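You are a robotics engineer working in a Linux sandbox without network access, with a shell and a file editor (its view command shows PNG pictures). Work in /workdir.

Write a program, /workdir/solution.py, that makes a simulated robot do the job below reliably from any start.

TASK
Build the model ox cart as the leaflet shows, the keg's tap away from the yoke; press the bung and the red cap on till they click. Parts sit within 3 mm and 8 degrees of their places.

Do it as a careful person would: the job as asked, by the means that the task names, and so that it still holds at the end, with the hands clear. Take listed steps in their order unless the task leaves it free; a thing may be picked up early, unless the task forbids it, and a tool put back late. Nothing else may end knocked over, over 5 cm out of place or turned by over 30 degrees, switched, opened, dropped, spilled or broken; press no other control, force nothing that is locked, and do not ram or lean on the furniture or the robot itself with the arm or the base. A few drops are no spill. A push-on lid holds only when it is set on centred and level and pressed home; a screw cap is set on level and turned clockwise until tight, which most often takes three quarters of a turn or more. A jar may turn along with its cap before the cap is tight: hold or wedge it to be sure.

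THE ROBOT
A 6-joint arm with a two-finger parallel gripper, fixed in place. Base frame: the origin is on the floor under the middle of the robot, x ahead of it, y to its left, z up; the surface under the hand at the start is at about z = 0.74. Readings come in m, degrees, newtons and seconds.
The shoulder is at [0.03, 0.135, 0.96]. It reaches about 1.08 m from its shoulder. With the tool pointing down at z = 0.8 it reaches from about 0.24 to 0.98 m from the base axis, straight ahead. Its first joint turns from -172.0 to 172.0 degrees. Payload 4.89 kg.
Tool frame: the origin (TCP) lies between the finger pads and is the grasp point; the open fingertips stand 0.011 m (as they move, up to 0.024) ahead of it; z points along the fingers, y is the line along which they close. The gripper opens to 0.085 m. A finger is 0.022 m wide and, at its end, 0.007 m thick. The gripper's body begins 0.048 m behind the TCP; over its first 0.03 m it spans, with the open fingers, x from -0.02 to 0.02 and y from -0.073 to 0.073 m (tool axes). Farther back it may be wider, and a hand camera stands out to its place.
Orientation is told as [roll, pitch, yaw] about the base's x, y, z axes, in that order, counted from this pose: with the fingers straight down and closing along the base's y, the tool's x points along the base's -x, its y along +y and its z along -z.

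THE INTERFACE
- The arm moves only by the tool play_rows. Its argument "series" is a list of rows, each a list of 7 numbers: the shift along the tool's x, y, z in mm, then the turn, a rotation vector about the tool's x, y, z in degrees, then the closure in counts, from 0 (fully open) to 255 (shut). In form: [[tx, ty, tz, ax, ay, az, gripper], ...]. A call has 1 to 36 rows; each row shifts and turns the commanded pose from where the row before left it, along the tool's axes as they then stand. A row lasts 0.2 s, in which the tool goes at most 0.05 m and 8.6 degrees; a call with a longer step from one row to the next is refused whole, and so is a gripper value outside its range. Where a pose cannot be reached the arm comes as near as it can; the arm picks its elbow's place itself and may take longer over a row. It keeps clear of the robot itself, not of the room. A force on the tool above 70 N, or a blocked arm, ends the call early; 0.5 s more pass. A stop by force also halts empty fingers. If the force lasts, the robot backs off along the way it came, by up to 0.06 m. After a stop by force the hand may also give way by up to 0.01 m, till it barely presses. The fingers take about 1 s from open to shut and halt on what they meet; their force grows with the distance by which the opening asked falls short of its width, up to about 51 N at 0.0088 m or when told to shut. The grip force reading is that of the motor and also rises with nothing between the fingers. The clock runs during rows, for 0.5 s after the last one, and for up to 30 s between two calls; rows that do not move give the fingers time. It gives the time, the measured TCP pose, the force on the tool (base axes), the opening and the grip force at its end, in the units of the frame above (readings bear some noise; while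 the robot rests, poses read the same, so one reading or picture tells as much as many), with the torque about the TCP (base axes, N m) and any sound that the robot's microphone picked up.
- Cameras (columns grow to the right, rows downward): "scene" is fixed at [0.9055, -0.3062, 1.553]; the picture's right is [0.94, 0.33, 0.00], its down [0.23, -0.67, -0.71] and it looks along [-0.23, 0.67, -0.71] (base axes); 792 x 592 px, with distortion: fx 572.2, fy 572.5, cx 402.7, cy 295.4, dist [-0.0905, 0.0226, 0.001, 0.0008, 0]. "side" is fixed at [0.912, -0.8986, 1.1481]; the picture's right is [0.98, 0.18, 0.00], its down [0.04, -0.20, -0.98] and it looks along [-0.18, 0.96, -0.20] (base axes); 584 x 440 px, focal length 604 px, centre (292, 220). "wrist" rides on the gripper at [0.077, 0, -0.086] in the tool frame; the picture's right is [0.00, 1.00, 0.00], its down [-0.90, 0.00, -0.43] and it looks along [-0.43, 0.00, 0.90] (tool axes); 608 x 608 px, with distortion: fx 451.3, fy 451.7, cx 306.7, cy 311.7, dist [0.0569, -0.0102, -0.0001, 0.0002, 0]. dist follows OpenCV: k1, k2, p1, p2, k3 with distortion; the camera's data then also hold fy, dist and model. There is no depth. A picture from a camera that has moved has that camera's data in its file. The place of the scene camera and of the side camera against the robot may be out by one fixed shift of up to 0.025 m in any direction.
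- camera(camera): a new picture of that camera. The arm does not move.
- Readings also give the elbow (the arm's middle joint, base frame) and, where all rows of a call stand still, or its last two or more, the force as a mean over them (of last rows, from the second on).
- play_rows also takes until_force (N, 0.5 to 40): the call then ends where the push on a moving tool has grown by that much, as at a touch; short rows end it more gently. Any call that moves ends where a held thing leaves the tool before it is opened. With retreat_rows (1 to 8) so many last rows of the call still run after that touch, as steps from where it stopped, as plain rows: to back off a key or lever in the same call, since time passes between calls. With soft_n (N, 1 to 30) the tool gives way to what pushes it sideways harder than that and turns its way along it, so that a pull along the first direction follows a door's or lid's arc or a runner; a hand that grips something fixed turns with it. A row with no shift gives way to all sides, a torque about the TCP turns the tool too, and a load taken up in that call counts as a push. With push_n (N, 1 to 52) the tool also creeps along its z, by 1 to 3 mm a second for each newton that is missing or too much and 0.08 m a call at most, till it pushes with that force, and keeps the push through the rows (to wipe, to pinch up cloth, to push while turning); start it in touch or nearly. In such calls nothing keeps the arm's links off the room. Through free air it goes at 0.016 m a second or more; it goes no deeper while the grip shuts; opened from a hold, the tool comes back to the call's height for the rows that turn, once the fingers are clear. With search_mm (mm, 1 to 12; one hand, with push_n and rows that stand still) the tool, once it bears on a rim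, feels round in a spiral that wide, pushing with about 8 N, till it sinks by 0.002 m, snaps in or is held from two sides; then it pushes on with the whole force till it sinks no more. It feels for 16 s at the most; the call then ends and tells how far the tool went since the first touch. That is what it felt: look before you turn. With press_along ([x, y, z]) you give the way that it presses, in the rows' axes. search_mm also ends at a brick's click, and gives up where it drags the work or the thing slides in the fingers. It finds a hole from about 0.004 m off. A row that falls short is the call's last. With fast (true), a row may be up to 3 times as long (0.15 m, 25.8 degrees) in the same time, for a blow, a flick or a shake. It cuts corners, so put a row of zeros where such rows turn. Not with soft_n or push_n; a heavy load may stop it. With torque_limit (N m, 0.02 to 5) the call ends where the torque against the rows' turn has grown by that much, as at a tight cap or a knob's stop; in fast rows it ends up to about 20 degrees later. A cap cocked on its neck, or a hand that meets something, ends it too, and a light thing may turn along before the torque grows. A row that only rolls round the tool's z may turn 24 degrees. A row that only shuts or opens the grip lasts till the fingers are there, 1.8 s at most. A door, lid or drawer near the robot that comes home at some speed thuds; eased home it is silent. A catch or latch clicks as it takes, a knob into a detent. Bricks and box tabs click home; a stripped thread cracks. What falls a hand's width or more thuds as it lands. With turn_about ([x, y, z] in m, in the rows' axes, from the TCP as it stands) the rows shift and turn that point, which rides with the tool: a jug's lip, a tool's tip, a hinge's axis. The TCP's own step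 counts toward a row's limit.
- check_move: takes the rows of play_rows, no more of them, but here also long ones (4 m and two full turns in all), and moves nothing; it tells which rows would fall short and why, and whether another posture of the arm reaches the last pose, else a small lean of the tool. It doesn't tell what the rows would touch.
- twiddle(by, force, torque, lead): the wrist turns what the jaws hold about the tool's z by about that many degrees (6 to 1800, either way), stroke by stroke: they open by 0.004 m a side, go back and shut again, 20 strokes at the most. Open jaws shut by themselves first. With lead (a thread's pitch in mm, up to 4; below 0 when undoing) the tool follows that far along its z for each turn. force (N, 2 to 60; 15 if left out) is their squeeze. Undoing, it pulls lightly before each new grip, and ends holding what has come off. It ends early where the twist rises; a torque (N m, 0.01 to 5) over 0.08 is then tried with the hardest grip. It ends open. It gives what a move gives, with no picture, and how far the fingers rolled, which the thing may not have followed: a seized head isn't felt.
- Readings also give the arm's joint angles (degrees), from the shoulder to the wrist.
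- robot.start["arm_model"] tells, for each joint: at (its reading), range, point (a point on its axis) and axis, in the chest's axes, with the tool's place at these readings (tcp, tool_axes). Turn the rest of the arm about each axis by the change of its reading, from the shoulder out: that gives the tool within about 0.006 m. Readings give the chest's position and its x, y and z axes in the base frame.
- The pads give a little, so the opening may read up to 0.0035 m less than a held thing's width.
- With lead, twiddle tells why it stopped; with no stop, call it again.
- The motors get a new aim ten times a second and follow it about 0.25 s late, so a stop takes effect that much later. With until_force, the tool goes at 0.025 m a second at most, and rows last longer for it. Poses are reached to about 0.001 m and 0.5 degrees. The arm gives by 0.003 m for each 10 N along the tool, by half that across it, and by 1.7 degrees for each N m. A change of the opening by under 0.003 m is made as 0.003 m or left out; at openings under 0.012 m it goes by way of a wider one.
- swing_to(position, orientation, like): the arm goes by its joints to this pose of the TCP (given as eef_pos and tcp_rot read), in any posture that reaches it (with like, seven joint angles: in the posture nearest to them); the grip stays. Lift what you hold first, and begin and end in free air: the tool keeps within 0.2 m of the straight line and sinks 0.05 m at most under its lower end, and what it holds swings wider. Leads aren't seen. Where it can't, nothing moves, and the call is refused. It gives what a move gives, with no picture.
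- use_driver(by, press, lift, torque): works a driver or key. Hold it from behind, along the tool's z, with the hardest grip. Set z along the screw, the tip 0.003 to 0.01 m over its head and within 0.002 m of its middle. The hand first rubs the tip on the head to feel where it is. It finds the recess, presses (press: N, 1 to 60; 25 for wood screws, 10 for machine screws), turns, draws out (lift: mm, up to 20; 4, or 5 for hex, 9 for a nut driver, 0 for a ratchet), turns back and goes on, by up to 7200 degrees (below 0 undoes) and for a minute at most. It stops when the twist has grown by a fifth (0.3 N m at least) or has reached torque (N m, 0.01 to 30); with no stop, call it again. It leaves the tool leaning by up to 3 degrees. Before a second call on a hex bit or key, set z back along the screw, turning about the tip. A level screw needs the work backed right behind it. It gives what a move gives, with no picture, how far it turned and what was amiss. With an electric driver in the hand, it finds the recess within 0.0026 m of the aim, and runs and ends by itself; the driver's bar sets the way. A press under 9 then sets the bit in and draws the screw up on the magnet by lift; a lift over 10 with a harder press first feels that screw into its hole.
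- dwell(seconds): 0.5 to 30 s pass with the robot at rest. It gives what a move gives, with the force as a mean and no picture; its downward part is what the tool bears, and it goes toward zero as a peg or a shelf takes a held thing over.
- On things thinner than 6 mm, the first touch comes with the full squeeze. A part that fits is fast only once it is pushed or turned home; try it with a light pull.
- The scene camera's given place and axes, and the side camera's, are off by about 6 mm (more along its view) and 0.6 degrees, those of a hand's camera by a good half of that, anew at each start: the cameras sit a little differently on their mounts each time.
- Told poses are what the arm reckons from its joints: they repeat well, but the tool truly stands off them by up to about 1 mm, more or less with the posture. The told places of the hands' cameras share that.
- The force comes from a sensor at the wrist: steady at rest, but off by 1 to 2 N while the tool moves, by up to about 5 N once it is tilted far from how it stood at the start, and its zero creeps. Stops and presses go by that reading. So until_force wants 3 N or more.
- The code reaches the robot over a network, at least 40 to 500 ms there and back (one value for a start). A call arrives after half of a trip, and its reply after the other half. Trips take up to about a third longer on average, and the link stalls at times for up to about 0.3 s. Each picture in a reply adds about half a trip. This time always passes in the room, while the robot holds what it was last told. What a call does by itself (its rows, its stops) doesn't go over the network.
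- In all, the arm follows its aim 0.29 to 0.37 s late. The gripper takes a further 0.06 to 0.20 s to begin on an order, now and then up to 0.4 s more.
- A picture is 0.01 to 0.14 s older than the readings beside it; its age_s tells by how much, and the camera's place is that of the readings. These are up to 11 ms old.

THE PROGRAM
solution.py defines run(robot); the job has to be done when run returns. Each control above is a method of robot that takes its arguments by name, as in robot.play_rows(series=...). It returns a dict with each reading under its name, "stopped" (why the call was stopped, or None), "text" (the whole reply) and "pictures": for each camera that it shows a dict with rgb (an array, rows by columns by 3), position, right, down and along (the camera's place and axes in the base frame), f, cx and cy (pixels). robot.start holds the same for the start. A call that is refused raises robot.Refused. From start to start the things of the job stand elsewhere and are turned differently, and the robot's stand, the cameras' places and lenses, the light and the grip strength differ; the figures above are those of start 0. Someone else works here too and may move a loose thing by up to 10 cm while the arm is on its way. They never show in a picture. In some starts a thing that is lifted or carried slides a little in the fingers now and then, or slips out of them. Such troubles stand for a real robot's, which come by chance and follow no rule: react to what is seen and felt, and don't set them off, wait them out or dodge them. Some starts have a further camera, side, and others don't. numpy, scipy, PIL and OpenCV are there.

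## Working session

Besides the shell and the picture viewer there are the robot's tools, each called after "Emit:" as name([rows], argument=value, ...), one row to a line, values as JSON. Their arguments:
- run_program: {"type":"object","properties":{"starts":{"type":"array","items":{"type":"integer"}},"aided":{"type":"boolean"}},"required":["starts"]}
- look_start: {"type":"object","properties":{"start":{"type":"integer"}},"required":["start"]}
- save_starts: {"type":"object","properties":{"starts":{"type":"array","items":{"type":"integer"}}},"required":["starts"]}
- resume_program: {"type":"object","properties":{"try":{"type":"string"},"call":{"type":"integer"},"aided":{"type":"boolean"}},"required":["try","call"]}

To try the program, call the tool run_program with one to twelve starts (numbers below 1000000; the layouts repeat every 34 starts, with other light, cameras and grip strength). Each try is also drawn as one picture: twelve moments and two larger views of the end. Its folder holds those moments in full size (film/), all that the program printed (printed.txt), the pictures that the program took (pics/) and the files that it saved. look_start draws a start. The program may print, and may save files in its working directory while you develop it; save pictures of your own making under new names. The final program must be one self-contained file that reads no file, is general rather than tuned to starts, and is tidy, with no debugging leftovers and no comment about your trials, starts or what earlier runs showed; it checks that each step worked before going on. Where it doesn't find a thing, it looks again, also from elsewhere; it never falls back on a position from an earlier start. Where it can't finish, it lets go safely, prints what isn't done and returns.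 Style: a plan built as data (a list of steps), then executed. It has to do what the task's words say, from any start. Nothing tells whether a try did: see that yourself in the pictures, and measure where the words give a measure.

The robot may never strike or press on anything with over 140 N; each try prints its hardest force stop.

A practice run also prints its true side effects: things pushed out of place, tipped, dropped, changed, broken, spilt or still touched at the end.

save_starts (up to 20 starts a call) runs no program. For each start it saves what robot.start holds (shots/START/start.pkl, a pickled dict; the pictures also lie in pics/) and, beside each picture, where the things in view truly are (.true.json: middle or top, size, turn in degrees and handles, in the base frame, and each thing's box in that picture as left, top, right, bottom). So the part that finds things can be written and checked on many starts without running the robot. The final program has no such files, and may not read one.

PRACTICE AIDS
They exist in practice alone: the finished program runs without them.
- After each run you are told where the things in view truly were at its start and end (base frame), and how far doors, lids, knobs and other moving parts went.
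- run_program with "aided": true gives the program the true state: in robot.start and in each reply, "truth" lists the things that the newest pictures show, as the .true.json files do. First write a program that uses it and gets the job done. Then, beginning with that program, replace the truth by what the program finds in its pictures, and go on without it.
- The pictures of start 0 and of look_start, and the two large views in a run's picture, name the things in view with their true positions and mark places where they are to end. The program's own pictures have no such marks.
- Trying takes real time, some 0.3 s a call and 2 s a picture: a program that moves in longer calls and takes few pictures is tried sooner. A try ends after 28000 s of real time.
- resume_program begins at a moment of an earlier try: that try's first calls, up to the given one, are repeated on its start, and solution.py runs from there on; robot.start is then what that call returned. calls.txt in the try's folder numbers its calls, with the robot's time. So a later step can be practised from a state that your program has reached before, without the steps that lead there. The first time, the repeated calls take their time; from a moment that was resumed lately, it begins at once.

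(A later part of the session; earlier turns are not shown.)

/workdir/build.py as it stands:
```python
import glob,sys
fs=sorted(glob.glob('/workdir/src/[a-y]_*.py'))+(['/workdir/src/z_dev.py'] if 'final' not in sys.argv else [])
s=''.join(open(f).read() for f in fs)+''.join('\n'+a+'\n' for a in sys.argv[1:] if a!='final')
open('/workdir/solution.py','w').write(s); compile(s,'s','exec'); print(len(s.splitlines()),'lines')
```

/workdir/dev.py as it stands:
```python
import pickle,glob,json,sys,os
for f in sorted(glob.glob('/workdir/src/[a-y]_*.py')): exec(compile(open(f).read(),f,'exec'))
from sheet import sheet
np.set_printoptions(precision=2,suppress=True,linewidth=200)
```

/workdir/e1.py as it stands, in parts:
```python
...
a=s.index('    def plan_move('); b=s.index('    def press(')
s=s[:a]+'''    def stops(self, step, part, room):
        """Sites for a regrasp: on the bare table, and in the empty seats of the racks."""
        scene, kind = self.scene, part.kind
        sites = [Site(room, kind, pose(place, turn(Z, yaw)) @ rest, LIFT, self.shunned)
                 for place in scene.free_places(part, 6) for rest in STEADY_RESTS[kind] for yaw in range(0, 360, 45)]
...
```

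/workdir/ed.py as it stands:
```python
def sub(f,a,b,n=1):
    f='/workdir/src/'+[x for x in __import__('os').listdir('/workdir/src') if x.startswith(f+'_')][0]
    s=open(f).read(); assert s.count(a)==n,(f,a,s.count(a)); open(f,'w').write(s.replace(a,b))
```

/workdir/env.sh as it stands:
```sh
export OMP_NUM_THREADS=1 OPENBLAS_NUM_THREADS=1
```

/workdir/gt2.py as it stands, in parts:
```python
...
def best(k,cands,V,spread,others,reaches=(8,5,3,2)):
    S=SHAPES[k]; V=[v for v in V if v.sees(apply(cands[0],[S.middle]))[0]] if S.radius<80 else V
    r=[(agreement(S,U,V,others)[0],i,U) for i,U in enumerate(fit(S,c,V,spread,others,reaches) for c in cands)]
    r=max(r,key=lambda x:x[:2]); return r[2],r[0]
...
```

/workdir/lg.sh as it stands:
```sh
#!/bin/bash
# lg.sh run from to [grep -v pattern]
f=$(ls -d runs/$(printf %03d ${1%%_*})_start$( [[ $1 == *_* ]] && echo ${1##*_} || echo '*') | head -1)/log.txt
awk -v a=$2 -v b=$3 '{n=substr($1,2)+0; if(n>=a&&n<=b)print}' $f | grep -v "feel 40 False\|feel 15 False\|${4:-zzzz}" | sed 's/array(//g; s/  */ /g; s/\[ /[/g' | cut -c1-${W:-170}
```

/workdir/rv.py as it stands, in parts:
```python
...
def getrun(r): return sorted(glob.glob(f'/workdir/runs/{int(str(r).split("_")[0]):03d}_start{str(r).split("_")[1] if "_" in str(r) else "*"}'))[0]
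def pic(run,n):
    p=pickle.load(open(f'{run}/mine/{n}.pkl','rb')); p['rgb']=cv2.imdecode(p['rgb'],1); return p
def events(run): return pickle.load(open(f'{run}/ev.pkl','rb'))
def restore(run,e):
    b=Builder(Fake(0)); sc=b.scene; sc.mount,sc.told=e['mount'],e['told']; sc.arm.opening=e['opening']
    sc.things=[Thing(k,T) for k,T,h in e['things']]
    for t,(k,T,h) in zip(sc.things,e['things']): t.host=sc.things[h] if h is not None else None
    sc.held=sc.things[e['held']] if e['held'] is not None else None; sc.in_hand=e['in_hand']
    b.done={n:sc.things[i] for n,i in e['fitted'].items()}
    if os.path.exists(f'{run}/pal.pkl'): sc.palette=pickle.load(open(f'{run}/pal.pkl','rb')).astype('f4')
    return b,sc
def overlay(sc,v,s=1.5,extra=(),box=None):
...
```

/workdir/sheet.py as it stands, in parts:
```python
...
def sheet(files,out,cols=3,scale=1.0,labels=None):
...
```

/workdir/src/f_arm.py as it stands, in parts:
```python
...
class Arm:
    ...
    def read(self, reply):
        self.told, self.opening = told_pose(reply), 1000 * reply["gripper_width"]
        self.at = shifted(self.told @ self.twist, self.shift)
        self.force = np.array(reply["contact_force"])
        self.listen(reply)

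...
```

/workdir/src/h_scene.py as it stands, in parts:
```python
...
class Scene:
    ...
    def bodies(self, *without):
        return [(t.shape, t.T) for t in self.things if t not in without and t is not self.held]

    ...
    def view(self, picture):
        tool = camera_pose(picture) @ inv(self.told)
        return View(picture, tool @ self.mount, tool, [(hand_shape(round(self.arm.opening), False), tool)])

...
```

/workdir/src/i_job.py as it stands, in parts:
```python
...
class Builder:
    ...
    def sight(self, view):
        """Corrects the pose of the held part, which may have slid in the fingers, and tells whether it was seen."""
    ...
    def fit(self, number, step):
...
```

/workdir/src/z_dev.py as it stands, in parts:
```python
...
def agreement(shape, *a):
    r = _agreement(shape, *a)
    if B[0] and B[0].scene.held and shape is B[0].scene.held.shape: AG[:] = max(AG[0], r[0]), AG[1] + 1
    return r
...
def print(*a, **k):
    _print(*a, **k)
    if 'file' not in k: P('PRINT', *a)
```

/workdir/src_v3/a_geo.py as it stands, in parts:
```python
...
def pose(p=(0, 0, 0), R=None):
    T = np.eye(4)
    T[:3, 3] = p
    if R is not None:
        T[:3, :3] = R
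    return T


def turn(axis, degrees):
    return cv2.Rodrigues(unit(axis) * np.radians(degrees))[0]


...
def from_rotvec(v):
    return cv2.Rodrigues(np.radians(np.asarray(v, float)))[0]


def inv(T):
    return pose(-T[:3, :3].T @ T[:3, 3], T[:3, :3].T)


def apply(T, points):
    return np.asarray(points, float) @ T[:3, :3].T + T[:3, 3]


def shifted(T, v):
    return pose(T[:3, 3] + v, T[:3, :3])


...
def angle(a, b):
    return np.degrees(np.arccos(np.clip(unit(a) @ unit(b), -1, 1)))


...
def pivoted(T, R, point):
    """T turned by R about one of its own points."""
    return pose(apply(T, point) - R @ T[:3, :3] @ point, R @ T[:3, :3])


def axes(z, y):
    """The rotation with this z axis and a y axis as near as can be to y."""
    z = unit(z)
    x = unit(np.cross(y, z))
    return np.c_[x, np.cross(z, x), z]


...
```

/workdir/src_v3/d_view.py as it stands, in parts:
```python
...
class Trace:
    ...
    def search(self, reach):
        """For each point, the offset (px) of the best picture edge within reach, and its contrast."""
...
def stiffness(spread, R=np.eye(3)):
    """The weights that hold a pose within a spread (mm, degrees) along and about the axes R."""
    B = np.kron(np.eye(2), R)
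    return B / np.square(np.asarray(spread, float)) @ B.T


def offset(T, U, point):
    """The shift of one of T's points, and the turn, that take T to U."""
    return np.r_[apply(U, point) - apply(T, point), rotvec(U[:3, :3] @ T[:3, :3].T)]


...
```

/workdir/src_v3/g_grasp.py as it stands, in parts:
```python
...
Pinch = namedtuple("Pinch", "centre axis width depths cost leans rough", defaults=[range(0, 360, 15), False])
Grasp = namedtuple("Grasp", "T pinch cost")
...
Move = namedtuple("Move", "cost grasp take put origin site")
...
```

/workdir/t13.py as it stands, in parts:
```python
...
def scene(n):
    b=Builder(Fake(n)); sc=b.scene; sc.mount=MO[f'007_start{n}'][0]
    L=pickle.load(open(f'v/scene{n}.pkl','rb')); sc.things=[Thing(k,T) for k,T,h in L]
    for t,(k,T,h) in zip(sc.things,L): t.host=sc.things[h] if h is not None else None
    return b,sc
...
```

```bash
cd /workdir && cat t30.py; ls runs | sed 's/_start.*//' | uniq -c; grep -h "sight" runs/01[4-7]*/log.txt | python -c "
import sys,re,numpy as np
rows=[]
for l in sys.stdin:
    m=re.search(r'sight (\S+) (\d+) \[(.*)\]',l)
    if m: rows.append([float(m[1]),int(m[2])]+[float(x) for x in m[3].split()])
r=np.array(rows); big=np.linalg.norm(r[:,2:5],axis=1)>1.5
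np.set_printoptions(precision=2,suppress=True,linewidth=200)
print(len(r),big.sum()); print(r[big])"
```

```text
# aim error of held parts against the aided truth, in tool axes
from rv import *
NAME={'stake':'stake','pin':'linchpin','bung':'bung','cap':'yoke cap'}
kind=sys.argv[2]
for run in sorted(glob.glob(f'/workdir/runs/{int(sys.argv[1]):03d}_start*')):
    E=events(run); rows=[]
    for i,e in enumerate(E):
        if e['tag']=='refit' and E[i-1]['tag']=='sight' and e['things'][e['held']][0]==kind:
            p=pic(run,e['pic']); tool=camera_pose(p)@inv(e['told']); T=tool@e['in_hand']; sh=SHAPES[kind]
            mid=apply(T,sh.middle); tr=min([t for t in p['truth'] if t['name']==NAME[kind]],key=lambda t:np.linalg.norm(1000*np.array(t['centre'])-mid))
            F=[T for k,T,h in e['things'] if k=='frame'][0]; fr=[t for t in p['truth'] if t['name']=='cart frame']
            if not fr: continue
            R=tool[:3,:3]; d=(mid-1000*np.array(tr['centre'])); f=(apply(F,(0,0,63))-1000*np.array(fr[0]['centre']))
            tip=apply(T,sh.lo*Z)-mid
            rows.append(np.r_[e['pic'],(d-f)@R,tip@R[:,:2],tr['tilt'],f[2],(d-f+tip*(1,1,0))@R[:,:2]])
    print(run[14:]); 
    if rows: print(np.round(rows,1) if len(sys.argv)>3 and sys.argv[3] in run[-3:] else (np.mean(rows,0).round(1),np.std(rows,0).round(1)))
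      1 002
      1 004
      1 005
      1 006
     12 007
      1 008
      1 009
      1 010
     12 011
      8 012
     10 013
      3 014
      2 015
      6 016
     10 017
217 12
[[ 0.77  1.    0.09 -0.37  2.45 -0.02 -0.95  0.31]
 [ 0.88  3.   -1.6   0.08 10.34 -0.2   6.5  -0.15]
 [ 0.87  1.   -0.76  0.17 -2.09  0.07 -2.46 -0.2 ]
 [ 0.78  1.    3.94  0.15 -2.94  0.07  0.8  -0.65]
 [ 0.97  1.   -0.24  0.04  3.05 -0.11 -0.05 -0.07]
 [ 0.95  1.    0.41 -0.03 -3.22 -0.   -1.19 -0.14]
 [ 1.    1.    1.31 -0.01  1.74  0.02 -3.74  0.01]
 [ 0.83  1.   -1.82 -0.14  1.6   0.17  3.02  0.17]
 [ 0.91  1.   -0.3  -0.02  2.61  0.08 -1.09 -0.05]
 [ 0.85  1.    1.73  0.46  0.2  -0.38  1.3   0.07]
 [ 1.    1.    1.21  0.02  1.81  0.13 -3.59 -0.02]
 [ 0.91  1.    1.81  0.04 -0.21 -0.04  1.79 -0.  ]]
```

```bash
cd /workdir && . ./env.sh && cat fake.py | head -40 && cat > t31.py <<'E'
# re-run sight on the recorded cases; error of the held part's middle against truth (tool axes)
from rv import *
import re
NAME={'stake':'stake','pin':'linchpin','bung':'bung','cap':'yoke cap','wheel':'cart wheel','saddle':'keg saddle','keg':'little keg','yoke':'yoke'}
lim=float(sys.argv[1])
for run in sorted(glob.glob('/workdir/runs/01[5-7]_start*')):
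    E=[e for e in events(run) if e['tag']=='sight']; L=open(run+'/log.txt').read().split('\n'); k=0; pinch=None
    for l in L:
        m=re.search(r'take (\w+) .*tilt (\d+) (\d+) \(\((.*?)\), array',l)
        if m: centre=eval(m[4]); tilt=m[2],m[3]
        m=re.search(r'sight (\S+) (\d+) \[(.*)\]',l)
        if not m: continue
        e=E[k]; k+=1; d=np.array(m[3].split(),float)
        if np.linalg.norm(d[:3])<lim: continue
        p=pic(run,e['pic'])
        if not p['truth']: continue
        b,sc=restore(run,e); new=sc.in_hand; sc.in_hand=old=pose(new[:3,3]-d[:3],from_rotvec(-d[3:])@new[:3,:3])
        b.move=Move(0,Grasp(None,Pinch(centre,Y,0,0,0),0),None,None,None,None)
        v=sc.view(p); b.sight(v); kind=sc.held.kind
        F=[T for k_,T,h in e['things'] if k_=='frame'][0]; fr=[t for t in p['truth'] if t['name']=='cart frame']
        f=(apply(F,(0,0,63))-1000*np.array(fr[0]['centre'])) if fr else 0*X
        def err(H):
            mid=apply(v.tool@H,sc.held.shape.middle); tr=min([t for t in p['truth'] if t['name']==NAME[kind]],key=lambda t:np.linalg.norm(1000*np.array(t['centre'])-mid))
            return ((mid-1000*np.array(tr['centre'])-f)@v.tool[:3,:3]).round(1), tr.get('tilt')
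        print(run[14:],e['pic'],kind,tilt,'old',*err(old),'was',err(new)[0],'now',err(sc.in_hand)[0],round(angle((v.tool@sc.in_hand)[:3,2],Z)))
E
python t31.py 1.5
```

```text
from dev import *
import time
class Fake:
    """kinematic stand-in for the robot, for offline tests"""
    def __init__(s,n):
        s.start=pickle.load(open(f'/workdir/shots/{n}/start.pkl','rb')); s.T=told_pose(s.start); s.w=.0851; s.rows=0; s.calls=0
    def play_rows(s,series,**kw):
        for r in series:
            assert np.linalg.norm(r[:3])<=50 and np.linalg.norm(r[3:6])<=8.6,r
            s.T=s.T@pose(r[:3],from_rotvec(r[3:6])); s.w=(85.3-.3355*r[6])/1000; s.rows+=1
        s.calls+=1
        return dict(eef_pos=list(s.T[:3,3]/1000),tcp_rot=list(Rotation.from_matrix(s.T[:3,:3]@TOOL_DOWN).as_euler('xyz',degrees=True)),gripper_width=s.w,contact_force=[0,0,0],stopped=None,text='')
GT=pickle.load(open('/workdir/v/gt.pkl','rb')); MO=pickle.load(open('/workdir/v/mounts.pkl','rb'))
def sym(k,A,B):
    d=np.linalg.norm(apply(A,SHAPES[k].middle)-apply(B,SHAPES[k].middle)); i={'keg':0}.get(k,2)
    a=angle(A[:3,i],B[:3,i]); a=min(a,180-a) if k=='wheel' else a
    if k in('frame','board','stake rack','wheel rack','saddle','yoke','keg'):
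        b=angle(A[:3,1],B[:3,1]); a=max(a,min(b,180-b) if k in('wheel rack','saddle','yoke') else b)
    return d,aTraceback (most recent call last):
  File "/workdir/t31.py", line 7, in <module>
    E=[e for e in events(run) if e['tag']=='sight']; L=open(run+'/log.txt').read().split('\n'); k=0; pinch=None
                  ~~~~~~^^^^^
  File "/workdir/rv.py", line 5, in events
    def events(run): return pickle.load(open(f'{run}/ev.pkl','rb'))
                                        ~~~~^^^^^^^^^^^^^^^^^^^^^^
FileNotFoundError: [Errno 2] No such file or directory: '/workdir/runs/015_start1/ev.pkl'
```

```bash
cd /workdir && . ./env.sh && sed -i "s/    E=\[e for e in events/    if not os.path.exists(run+'\/ev.pkl'): continue\n    E=[e for e in events/" t31.py && python t31.py 1.5
```

```text
016_start0 32 keg ('0', '0') old [-0.4 -0.1 -4. ] 0 was [-0.3 -0.4 -1.3] now [-0.3 -0.4 -1.4] 1
016_start0 47 yoke ('0', '0') old [-1.8 -0.7 -8. ] 7 was [-3.  -0.6  2.3] now [-3.  -0.6  2.4] 6
016_start0 48 yoke ('0', '0') old [-1.7  1.2  4.4] 2 was [-2.6  1.4  2.3] now [-2.6  1.4  2.4] 2
016_start17 49 yoke ('0', '0') old [-0.4  0.7 -3.4] 0 was [ 3.6  0.8 -6.4] now [ 3.6  0.8 -6.4] 1
017_start10 19 wheel ('0', '0') old [ 0.7  0.1 -3.6] 90 was [ 0.5  0.2 -0.5] now [ 0.5  0.1 -0.5] 90
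017_start10 59 bung ('0', '0') old [-0.9  1.2  2.6] 89 was [-0.5  1.2 -0.6] now [-0.5  1.2 -0.6] 91Traceback (most recent call last):
  File "/workdir/t31.py", line 26, in <module>
    print(run[14:],e['pic'],kind,tilt,'old',*err(old),'was',err(new)[0],'now',err(sc.in_hand)[0],round(angle((v.tool@sc.in_hand)[:3,2],Z)))
                                             ~~~^^^^^
  File "/workdir/t31.py", line 24, in err
    mid=apply(v.tool@H,sc.held.shape.middle); tr=min([t for t in p['truth'] if t['name']==NAME[kind]],key=lambda t:np.linalg.norm(1000*np.array(t['centre'])-mid))
                                                 ~~~^^^^^^^^^^^^^^^^^^^^^^^^^^^^^^^^^^^^^^^^^^^^^^^^^^^^^^^^^^^^^^^^^^^^^^^^^^^^^^^^^^^^^^^^^^^^^^^^^^^^^^^^^^^^^^
ValueError: min() iterable argument is empty
```

```bash
cd /workdir && . ./env.sh && sed -i "s/        def err(H):/        if not any(t['name']==NAME[kind] for t in p['truth']): continue\n        def err(H):/" t31.py && python t31.py 1.2 > v/s_before.txt; cp -r src src_v4; python - <<'E'
from ed import sub
sub('i','''        spread, best = np.array((2, 0.3, 2, 0.7, 5, 0.7)), (-1, None)
        for x, z, tip in sorted(itertools.product((0, -5, 5), (0, -4, 4, 9), (0, -12, 12, -25, 25)), key=np.linalg.norm):
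            T = view.tool @ shifted(pivoted(scene.in_hand, turn(Y, tip), pivot), (x, 0, z))
            T = fit(shape, T, [view], stiffness(spread, view.tool[:3, :3]), others, (12, 8, 5, 3, 2), pivot=pivot)
''','''        across, best = view.tool[:3, 1], (-1, None)
        down = axes(across * across[2] - Z, across)
        for x, z, tip in sorted(itertools.product((0, -5, 5), (0, -4, 4, 9), (0, -12, 12, -25, 25)), key=np.linalg.norm):
            T = shifted(pivoted(was, turn(across, tip), pivot), down @ (x, 0, z))
            T = fit(shape, T, [view], stiffness((0.8, 0.3, 4, 0.7, 5, 0.7), down), others, (12, 8, 5, 3, 2), pivot=pivot)
''')
sub('i','''stiffness(spread / (12, 1, 12, 1, 5, 1), view.tool[:3, :3])''','''stiffness((0.17, 0.3, 0.17, 0.7, 1, 0.7), down)''')
E
python build.py >/dev/null; python t31.py 1.2 > v/s_after.txt; cat v/s_after.txt
```

```text
016_start0 32 keg ('0', '0') old [-0.4 -0.1 -4. ] 0 was [-0.3 -0.4 -1.3] now [-0.3 -0.4 -1.3] 1
016_start0 47 yoke ('0', '0') old [-1.8 -0.7 -8. ] 7 was [-3.  -0.6  2.3] now [-3.5 -0.6  2.7] 6
016_start0 48 yoke ('0', '0') old [-1.7  1.2  4.4] 2 was [-2.6  1.4  2.3] now [-2.6  1.4  2.3] 2
016_start17 49 yoke ('0', '0') old [-0.4  0.7 -3.4] 0 was [ 3.6  0.8 -6.4] now [ 2.5  0.8 -6. ] 2
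017_start10 19 wheel ('0', '0') old [ 0.7  0.1 -3.6] 90 was [ 0.5  0.2 -0.5] now [ 0.5  0.2 -0.5] 90
017_start10 59 bung ('0', '0') old [-0.9  1.2  2.6] 89 was [-0.5  1.2 -0.6] now [-0.4  1.2 -0.6] 91
017_start10 79 stake ('0', '0') old [-0.  -1.2 -0.7] 0 was [ 0.6 -1.3 -0.7] now [ 0.6 -1.3 -0.7] 1
017_start14 29 pin ('38', '52') old [0.1 0.8 0.3] 1 was [-1.7  0.7  2. ] now [-3.6  0.6  4.2] 1
017_start14 63 bung ('52', '38') old [ 0.3 -0.1 -3.2] 1 was [ 0.1 -0.1 -0.6] now [ 0.3 -0.1 -0.9] 1
017_start14 79 stake ('0', '0') old [-0.3  0.5 -1.1] 0 was [ 0.7  0.8 -0.9] now [ 0.6  0.8 -0.9] 1
017_start18 109 stake ('0', '0') old [ 0.5 -0.1  0.7] 0 was [ 1.3 -0.1  0.6] now [ 0.9 -0.1  0.5] 1
```

```bash
cd /workdir && . ./env.sh && cat mv.py && S=0.9 C=2 python mv.py 16_17:49 16_0:47 17_14:29 17_14:93; W=160 ./lg.sh 16_17 0 9999 | grep -A14 "take yoke"
```

```text
# mv.py run:pic ... -> v/a.png
from rv import *
ims=[]; s=float(os.environ.get('S',0.9)); box=eval(os.environ.get('BOX','None'))
for a in sys.argv[1:]:
    r,n=a.split(':'); raw=n.endswith('r'); n=int(n.rstrip('r')); run=getrun(r); E=events(run)
    m=min([e['pic'] for e in E if e['pic']>=n] or [E[-1]['pic']]); e=[e for e in E if e['pic']==m][-1]
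    b,sc=restore(run,e); v=sc.view(pic(run,n))
    if raw:
        im=cv2.resize((v.image[:,:,::-1]//32).astype("u1"),None,fx=s,fy=s,interpolation=cv2.INTER_CUBIC)
        ims.append(im[int(box[1]*s):int(box[3]*s),int(box[0]*s):int(box[2]*s)] if box else im)
    else: ims.append(overlay(sc,v,s,[(SHAPES[e['kind']],e['T'])] if e['tag']=='spot' and e['T'] is not None else [],box))
sheet(ims,'v/a.png',int(os.environ.get('C',2 if len(ims) in (2,4) else 3)),1,sys.argv[1:])
[140 p42 413s] take yoke [830.94 201.99 786.9 ] cost 1.7 tilt 0 0 ((0, 0, 7), [1., 0., 0.]), 20) open 31 31
[144 p43 422s] refit yoke True 0.93 [-1.16 -0.4 0.13 -0.23 -0. -0. ]
[147 p43 426s] feel 8 False before [-0.07 0.09 -0.2 ] after [-0.38 0.11 -0.69 -0.18 -0.05 0.2 ] [-0.7 -0.1 0.5]
[149 p43 429s] TEXT stopped in row 7: the held thing left the tool; the commanded pose is now the measured one [] [-0.6, 0.1, 0.5]
[149 p43 429s] feel 40 True before [-0.38 0.21 -0.69] after [0.02 0.21 -7.99 -0.25 -0.12 0.2 ] [-0.6 0.1 0.5]
[149 p43 429s] PRINT fit yoke: the yoke did not come along
[151 p43 431s] feel 10 False before [-0.1 0. -0.3] after [-0.1 -0.2 -0.4 0.07 0.07 -0. ] [0.5 -0.3 -0.1]
[157 p45 440s] spot yoke 2 0.79 [-2.61 -0.37 41.07 -34.55 -83.25 -35.37]
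[161 p47 447s] spot yoke 2 0.93 [0.4 -0.33 0.26 -0.86 -1.02 -0.05]
[161 p47 447s] take yoke [830.99 201.2 787.82] cost 1.3 tilt 0 0 ((0, 0, 7), [1., 0., 0.]), 20) open 31 31
[164 p48 451s] refit yoke True 0.92 [-0.56 -0.29 -0.47 -0.15 -0.34 0.01]
[167 p48 454s] feel 8 False before [-0.06 0.42 0.16] after [0.34 0.39 2.93 0.17 0.33 0.11] [-0.2 -0.4 -0.3]
[169 p48 458s] held 20.0 [-0.5 -0.2 -0.6] [-0.17 -0.05 2.35 0.21 0.51 0.35]
[173 p49 468s] sight 0.78 1 [3.94 0.15 -2.94 0.07 0.8 -0.65]
[173 p49 468s] refit frame True 0.9 [0.2 0.16 -0.2 0.07 0.01 0.03]
[175 p49 471s] feel 9 True before [0. 0. 0.] after [4.81 -5.78 31.37 0.07 -0.2 -0.22] [0.2 -0.1 0.4]
[176 p49 472s] feel 25 False before [0. 0. 0.] after [1.3 -1.58 -1.23 0.06 0.22 0.29] [-0.1 -0.1 -0.4]
[177 p50 473s] sight 0.8 1 [0.01 0.06 -0.02 -0.18 0.05 -0.01]
[177 p50 473s] refit frame True 0.85 [0.02 0.02 -0.04 0.1 0.09 0.01]
[179 p50 476s] feel 12 True before [0. 0. 0.] after [0.55 -2.42 31.37 -0.09 -0.15 0.27] [0.1 -0.2 1.5]
[180 p50 478s] feel 25 False before [0. 0. 0.] after [0.73 -0.61 -1.13 -0.09 -0.15 -0.23] [0. -0.4 -0.5]
[181 p51 478s] sight 0.8 1 [0.01 0.02 -0.01 -0.12 0. 0.01]
[181 p51 478s] refit frame True 0.84 [-0.62 -0.11 0.02 -0.03 0.11 -0.03]
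[183 p51 482s] feel 15 True before [0. 0. 0.] after [1.81 0.15 30.89 0.33 0.23 -0.18] [0.2 0.3 0.9]
```

View /workdir/v/a.png

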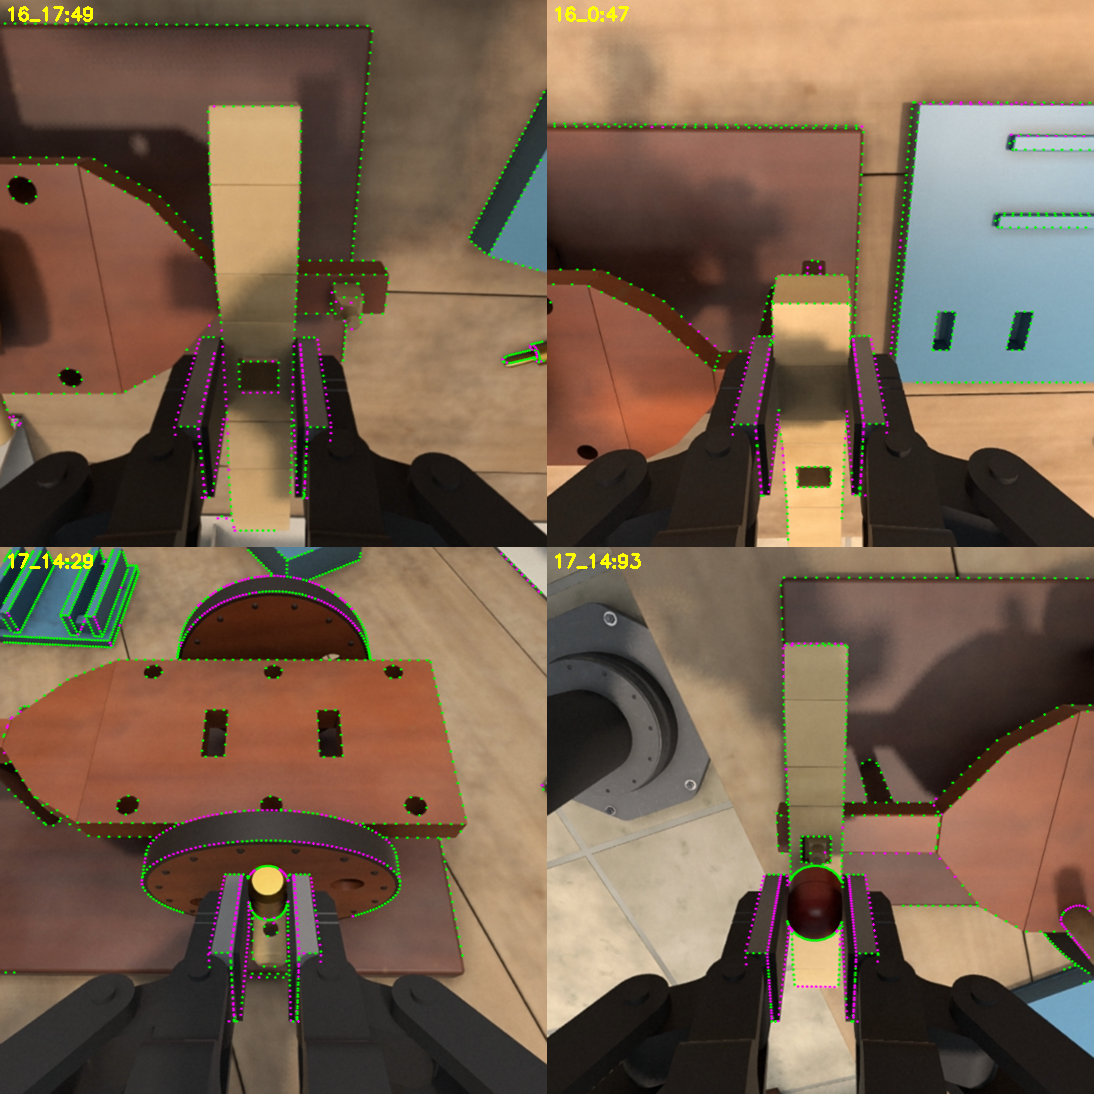

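```bash
cd /workdir && . ./env.sh && cat > t31.py <<'E'
# re-run sight on the recorded cases; error of the held part's tip against truth (world: lateral, vertical)
from rv import *
import re
from multiprocessing import Pool
NAME={'stake':'stake','pin':'linchpin','bung':'bung','cap':'yoke cap','wheel':'cart wheel','saddle':'keg saddle','keg':'little keg','yoke':'yoke'}
def one(run):
    out=[]
    if not os.path.exists(run+'/ev.pkl'): return out
    E=[e for e in events(run) if e['tag']=='sight']; L=open(run+'/log.txt').read().split('\n'); k=0; pinch=None; first=False
    for l in L:
        m=re.search(r'take (\w+) .*tilt (\d+) (\d+) \(\((.*?)\), array',l)
        if m: centre=eval(m[4]); tilt=m[2],m[3]; first=True
        m=re.search(r'sight (\S+) (\d+) \[(.*)\]',l)
        if not m: continue
        e=E[k]; k+=1; d=np.array(m[3].split(),float)
        if not first: continue
        first=False
        p=pic(run,e['pic'])
        if not p['truth']: continue
        b,sc=restore(run,e); new=sc.in_hand; sc.in_hand=old=pose(new[:3,3]-d[:3],from_rotvec(-d[3:])@new[:3,:3])
        b.move=Move(0,Grasp(None,Pinch(centre,Y,0,0,0),0),None,None,None,None)
        v=sc.view(p); t0=time.time(); b.sight(v); kind=sc.held.kind; t0=time.time()-t0
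        F=[T for k_,T,h in e['things'] if k_=='frame'][0]; fr=[t for t in p['truth'] if t['name']=='cart frame']
        f=(apply(F,(0,0,63))-1000*np.array(fr[0]['centre'])) if fr else 0*X
        def err(H):
            mid=apply(v.tool@H,sc.held.shape.middle); c=[t for t in p['truth'] if t['name']==NAME[kind] and np.linalg.norm(1000*np.array(t['centre'])-mid)<20]
            if not c: return np.full(3,np.nan)
            tr=min(c,key=lambda t:np.linalg.norm(1000*np.array(t['centre'])-mid))
            return (mid-1000*np.array(tr['centre'])-f)
        ch=offset(v.tool@old,v.tool@sc.in_hand,np.array(centre,float))
        out.append((run[14:],e['pic'],kind,tilt,err(old),err(new),err(sc.in_hand),ch,t0))
    return out
if __name__=='__main__':
    R=sum(Pool(os.cpu_count()).map(one,sorted(glob.glob('/workdir/runs/01[6-9]_start*'))),[])
    lat=lambda e:np.hypot(e[0],e[1])
    for kind in NAME:
        r=[x for x in R if x[2]==kind]
        print(kind,len(r),*[f"{n} lat {np.sqrt(np.nanmean([lat(x[i])**2 for x in r]+[np.nan])):.2f} z {np.sqrt(np.nanmean([x[i][2]**2 for x in r]+[np.nan])):.2f} |" for n,i in (('old',4),('was',5),('now',6))],'t',np.round(np.mean([x[8] for x in r]),1))
    for x in R:
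        if np.linalg.norm(x[7][:3])>1.5 or np.linalg.norm(x[7][3:])>4 or np.linalg.norm(x[4])>2.5: print(*x[:4],*[f"{n} {lat(x[i]):.1f}/{x[i][2]:.1f}" for n,i in (('old',4),('was',5),('now',6))],x[7].round(1))
E
nproc; python t31.py 2>&1 | grep -v Warn | grep -v "print(kind"
```

```text
1
stake 48 old lat 0.75 z 0.50 | was lat 0.83 z 0.46 | now lat 0.82 z 0.46 | t 0.0
pin 32 old lat 0.93 z 0.73 | was lat 0.88 z 0.79 | now lat 0.90 z 1.15 | t 0.0
bung 19 old lat 0.87 z 1.06 | was lat 0.67 z 0.75 | now lat 0.67 z 0.75 | t 0.0
cap 8 old lat nan z nan | was lat nan z nan | now lat nan z nan | t 0.0
wheel 20 old lat 0.66 z 1.02 | was lat 0.62 z 0.59 | now lat 0.62 z 0.58 | t 0.0
saddle 30 old lat 1.29 z 0.57 | was lat 1.33 z 0.52 | now lat 1.33 z 0.52 | t 0.0
keg 17 old lat 0.66 z 1.07 | was lat 0.69 z 0.55 | now lat 0.69 z 0.55 | t 0.0
yoke 13 old lat 0.90 z 2.46 | was lat 1.53 z 1.97 | now lat 1.44 z 1.90 | t 0.0
016_start0 32 keg ('0', '0') old 0.4/4.0 was 0.5/1.3 now 0.5/1.3 [-0.3 -0.2 -2.5 -0.7 -0.7 -0.3]
016_start0 47 yoke ('0', '0') old 1.9/8.0 was 3.1/-2.3 now 3.6/-2.7 [-2.6 -2.4 -5.8  4.2 -4.5  0.1]
016_start17 49 yoke ('0', '0') old 0.8/3.4 was 3.7/6.4 now 2.7/6.0 [-2.  -1.9  2.5 -0.9  0.8  0.7]
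017_start10 19 wheel ('0', '0') old 0.7/3.6 was 0.5/0.5 now 0.5/0.5 [ 0.1 -0.  -3.1  0.3 -0.2  0.1]
017_start10 59 bung ('0', '0') old 1.5/-2.6 was 1.2/0.5 now 1.2/0.6 [ 0.3 -0.3  3.1  0.8  0.8  0.2]
017_start12 95 cap ('0', '0') old nan/nan was nan/nan now nan/nan [-0.6 -0.5 -3.2  0.2 -0.5 -0. ]
017_start14 29 pin ('38', '52') old 0.9/-0.2 was 0.9/-2.6 now 1.3/-5.4 [-0.4  0.3 -5.3  1.3  0.6 -0. ]
017_start14 63 bung ('52', '38') old 2.2/2.3 was 0.5/0.4 now 0.7/0.5 [-0.6  1.2 -1.8  1.1  0.4 -0. ]
017_start14 93 cap ('0', '0') old nan/nan was nan/nan now nan/nan [-0.3  0.7 -3.1 -0.3  0.1 -0. ]
017_start18 47 saddle ('0', '0') old 2.5/0.9 was 2.6/1.0 now 2.6/1.0 [ 0.2  0.1  0.1 -1.8  0.6 -0. ]
017_start18 53 saddle ('45', '45') old 2.5/-0.5 was 2.5/-0.6 now 2.5/-0.6 [-0.  -0.1  0.1 -0.6  0.1  0. ]
017_start18 57 saddle ('0', '0') old 3.3/-0.3 was 3.4/-0.3 now 3.4/-0.3 [ 0.1  0.   0.1 -0.3 -0.2  0.1]
017_start8 42 pin ('60', '30') old 2.5/1.2 was 2.2/1.1 now 2.2/1.1 [ 0.  -0.2 -0.1 -0.4 -0.1  0. ]
```

```bash
cd /workdir && . ./env.sh && python - <<'E'
from ed import sub
sub('i','''        for x, z, tip in sorted(itertools.product((0, -5, 5), (0, -4, 4, 9), (0, -12, 12, -25, 25)), key=np.linalg.norm):
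''','''        slides = sorted(itertools.product((0, -5, 5), (0, -4, 3, 6, 10), (0, -12, 12, -25, 25)), key=lambda s: np.hypot(*s[::2]))
        for x, z, tip in slides:
''')
sub('i','''            if best[0] > 0.62:
''','''            if best[0] > (0.62 if z == 10 else 0.9):
''')
E
python build.py >/dev/null;python t31.py 2>&1 | grep -v Warn | grep -v "print(kind"
```

```text
stake 48 old lat 0.75 z 0.50 | was lat 0.83 z 0.46 | now lat 0.82 z 0.46 | t 0.1
pin 32 old lat 0.93 z 0.73 | was lat 0.88 z 0.79 | now lat 0.90 z 1.15 | t 0.1
bung 19 old lat 0.87 z 1.06 | was lat 0.67 z 0.75 | now lat 0.67 z 0.75 | t 0.1
cap 8 old lat nan z nan | was lat nan z nan | now lat nan z nan | t 0.0
wheel 20 old lat 0.66 z 1.02 | was lat 0.62 z 0.59 | now lat 0.62 z 0.58 | t 0.0
saddle 30 old lat 1.29 z 0.57 | was lat 1.33 z 0.52 | now lat 1.33 z 0.52 | t 0.1
keg 17 old lat 0.66 z 1.07 | was lat 0.69 z 0.55 | now lat 0.68 z 0.48 | t 0.2
yoke 13 old lat 0.90 z 2.46 | was lat 1.53 z 1.97 | now lat 1.31 z 1.84 | t 0.1
016_start0 32 keg ('0', '0') old 0.4/4.0 was 0.5/1.3 now 0.1/0.8 [-0.2  0.2 -3.2  0.1 -0.1  0. ]
016_start0 47 yoke ('0', '0') old 1.9/8.0 was 3.1/-2.3 now 2.9/-2.1 [-2.2 -2.  -5.   4.4 -4.9  0.1]
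016_start17 49 yoke ('0', '0') old 0.8/3.4 was 3.7/6.4 now 2.7/6.0 [-2.  -1.9  2.5 -0.9  0.8  0.7]
017_start10 19 wheel ('0', '0') old 0.7/3.6 was 0.5/0.5 now 0.5/0.5 [ 0.1 -0.  -3.1  0.3 -0.2  0.1]
017_start10 59 bung ('0', '0') old 1.5/-2.6 was 1.2/0.5 now 1.2/0.6 [ 0.3 -0.3  3.1  0.8  0.8  0.2]
017_start12 95 cap ('0', '0') old nan/nan was nan/nan now nan/nan [-0.6 -0.5 -3.2  0.2 -0.5 -0. ]
017_start14 29 pin ('38', '52') old 0.9/-0.2 was 0.9/-2.6 now 1.3/-5.4 [-0.4  0.3 -5.3  1.3  0.6 -0. ]
017_start14 63 bung ('52', '38') old 2.2/2.3 was 0.5/0.4 now 0.7/0.5 [-0.6  1.2 -1.8  1.1  0.4 -0. ]
017_start14 93 cap ('0', '0') old nan/nan was nan/nan now nan/nan [-0.3  0.7 -3.1 -0.3  0.1 -0. ]
017_start18 47 saddle ('0', '0') old 2.5/0.9 was 2.6/1.0 now 2.6/1.0 [ 0.2  0.1  0.1 -1.8  0.6 -0. ]
017_start18 53 saddle ('45', '45') old 2.5/-0.5 was 2.5/-0.6 now 2.5/-0.6 [-0.  -0.1  0.1 -0.6  0.1  0. ]
017_start18 57 saddle ('0', '0') old 3.3/-0.3 was 3.4/-0.3 now 3.4/-0.3 [ 0.1  0.   0.1 -0.3 -0.2  0.1]
017_start8 42 pin ('60', '30') old 2.5/1.2 was 2.2/1.1 now 2.2/1.1 [ 0.  -0.2 -0.1 -0.4 -0.1  0. ]
```

```bash
cd /workdir && . ./env.sh && cat > t32.py <<'E'
from rv import *
run=getrun(sys.argv[1]); n=int(sys.argv[2]); e=[e for e in events(run) if e['tag']=='sight' and e['pic']==n][0]
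d=np.array(eval(sys.argv[3])); b,sc=restore(run,e); new=sc.in_hand; old=pose(new[:3,3]-d[:3],from_rotvec(-d[3:])@new[:3,:3])
v=sc.view(pic(run,n)); was=v.tool@old; sh=sc.held.shape; others=sc.bodies(sc.held); pivot=np.array([0,0,7.]); ims=[]
across=v.tool[:3,1]; down=axes(across*across[2]-Z,across)
for z in (0,3,6,10):
  for reaches in [(12,8,5,3,2),(6,4,3,2)]:
    T=fit(sh,shifted(was,down@(0,0,z)),[v],stiffness((0.8,0.3,4,0.7,5,0.7),down),others,reaches,pivot=pivot)
    o=offset(was,T,pivot); print(z,reaches,np.r_[o[:3]@down,o[3:]@down].round(1),agreement(sh,T,[v],others))
    if z==3: sc.in_hand=inv(v.tool)@T; ims.append(overlay(sc,v,1.8,box=(150,60,450,608)))
sheet(ims,'v/a.png',2,1,['a','b'])
E
python t32.py 16_17 49 "[3.94,0.15,-2.94,0.07,0.8,-0.65]"
```

```text
0 (12, 8, 5, 3, 2) [ 2.7  0.1 -2.5  0.1  1.2 -0.6] (np.float64(0.6998722203556569), 124)
0 (6, 4, 3, 2) [ 0.8  0.1 -2.2  0.2  2.  -0.6] (np.float64(0.6144308032129299), 121)
3 (12, 8, 5, 3, 2) [ 2.7  0.1 -2.5  0.1  1.2 -0.6] (np.float64(0.7021088466644287), 125)
3 (6, 4, 3, 2) [ 2.6  0.1 -0.9 -0.   3.2 -0.6] (np.float64(0.7385067498780847), 123)
6 (12, 8, 5, 3, 2) [ 2.6  0.1 -0.8 -0.   3.4 -0.6] (np.float64(0.7245717437397088), 124)
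6 (6, 4, 3, 2) [ 2.7  0.1 -2.5  0.1  1.2 -0.6] (np.float64(0.7036228704452515), 125)
10 (12, 8, 5, 3, 2) [ 2.6  0.1 -0.7 -0.   3.5 -0.6] (np.float64(0.7207403990530199), 124)
10 (6, 4, 3, 2) [ 0.7  0.2  0.7  0.1 -0.5 -0.3] (np.float64(0.496736905333109), 123)
```

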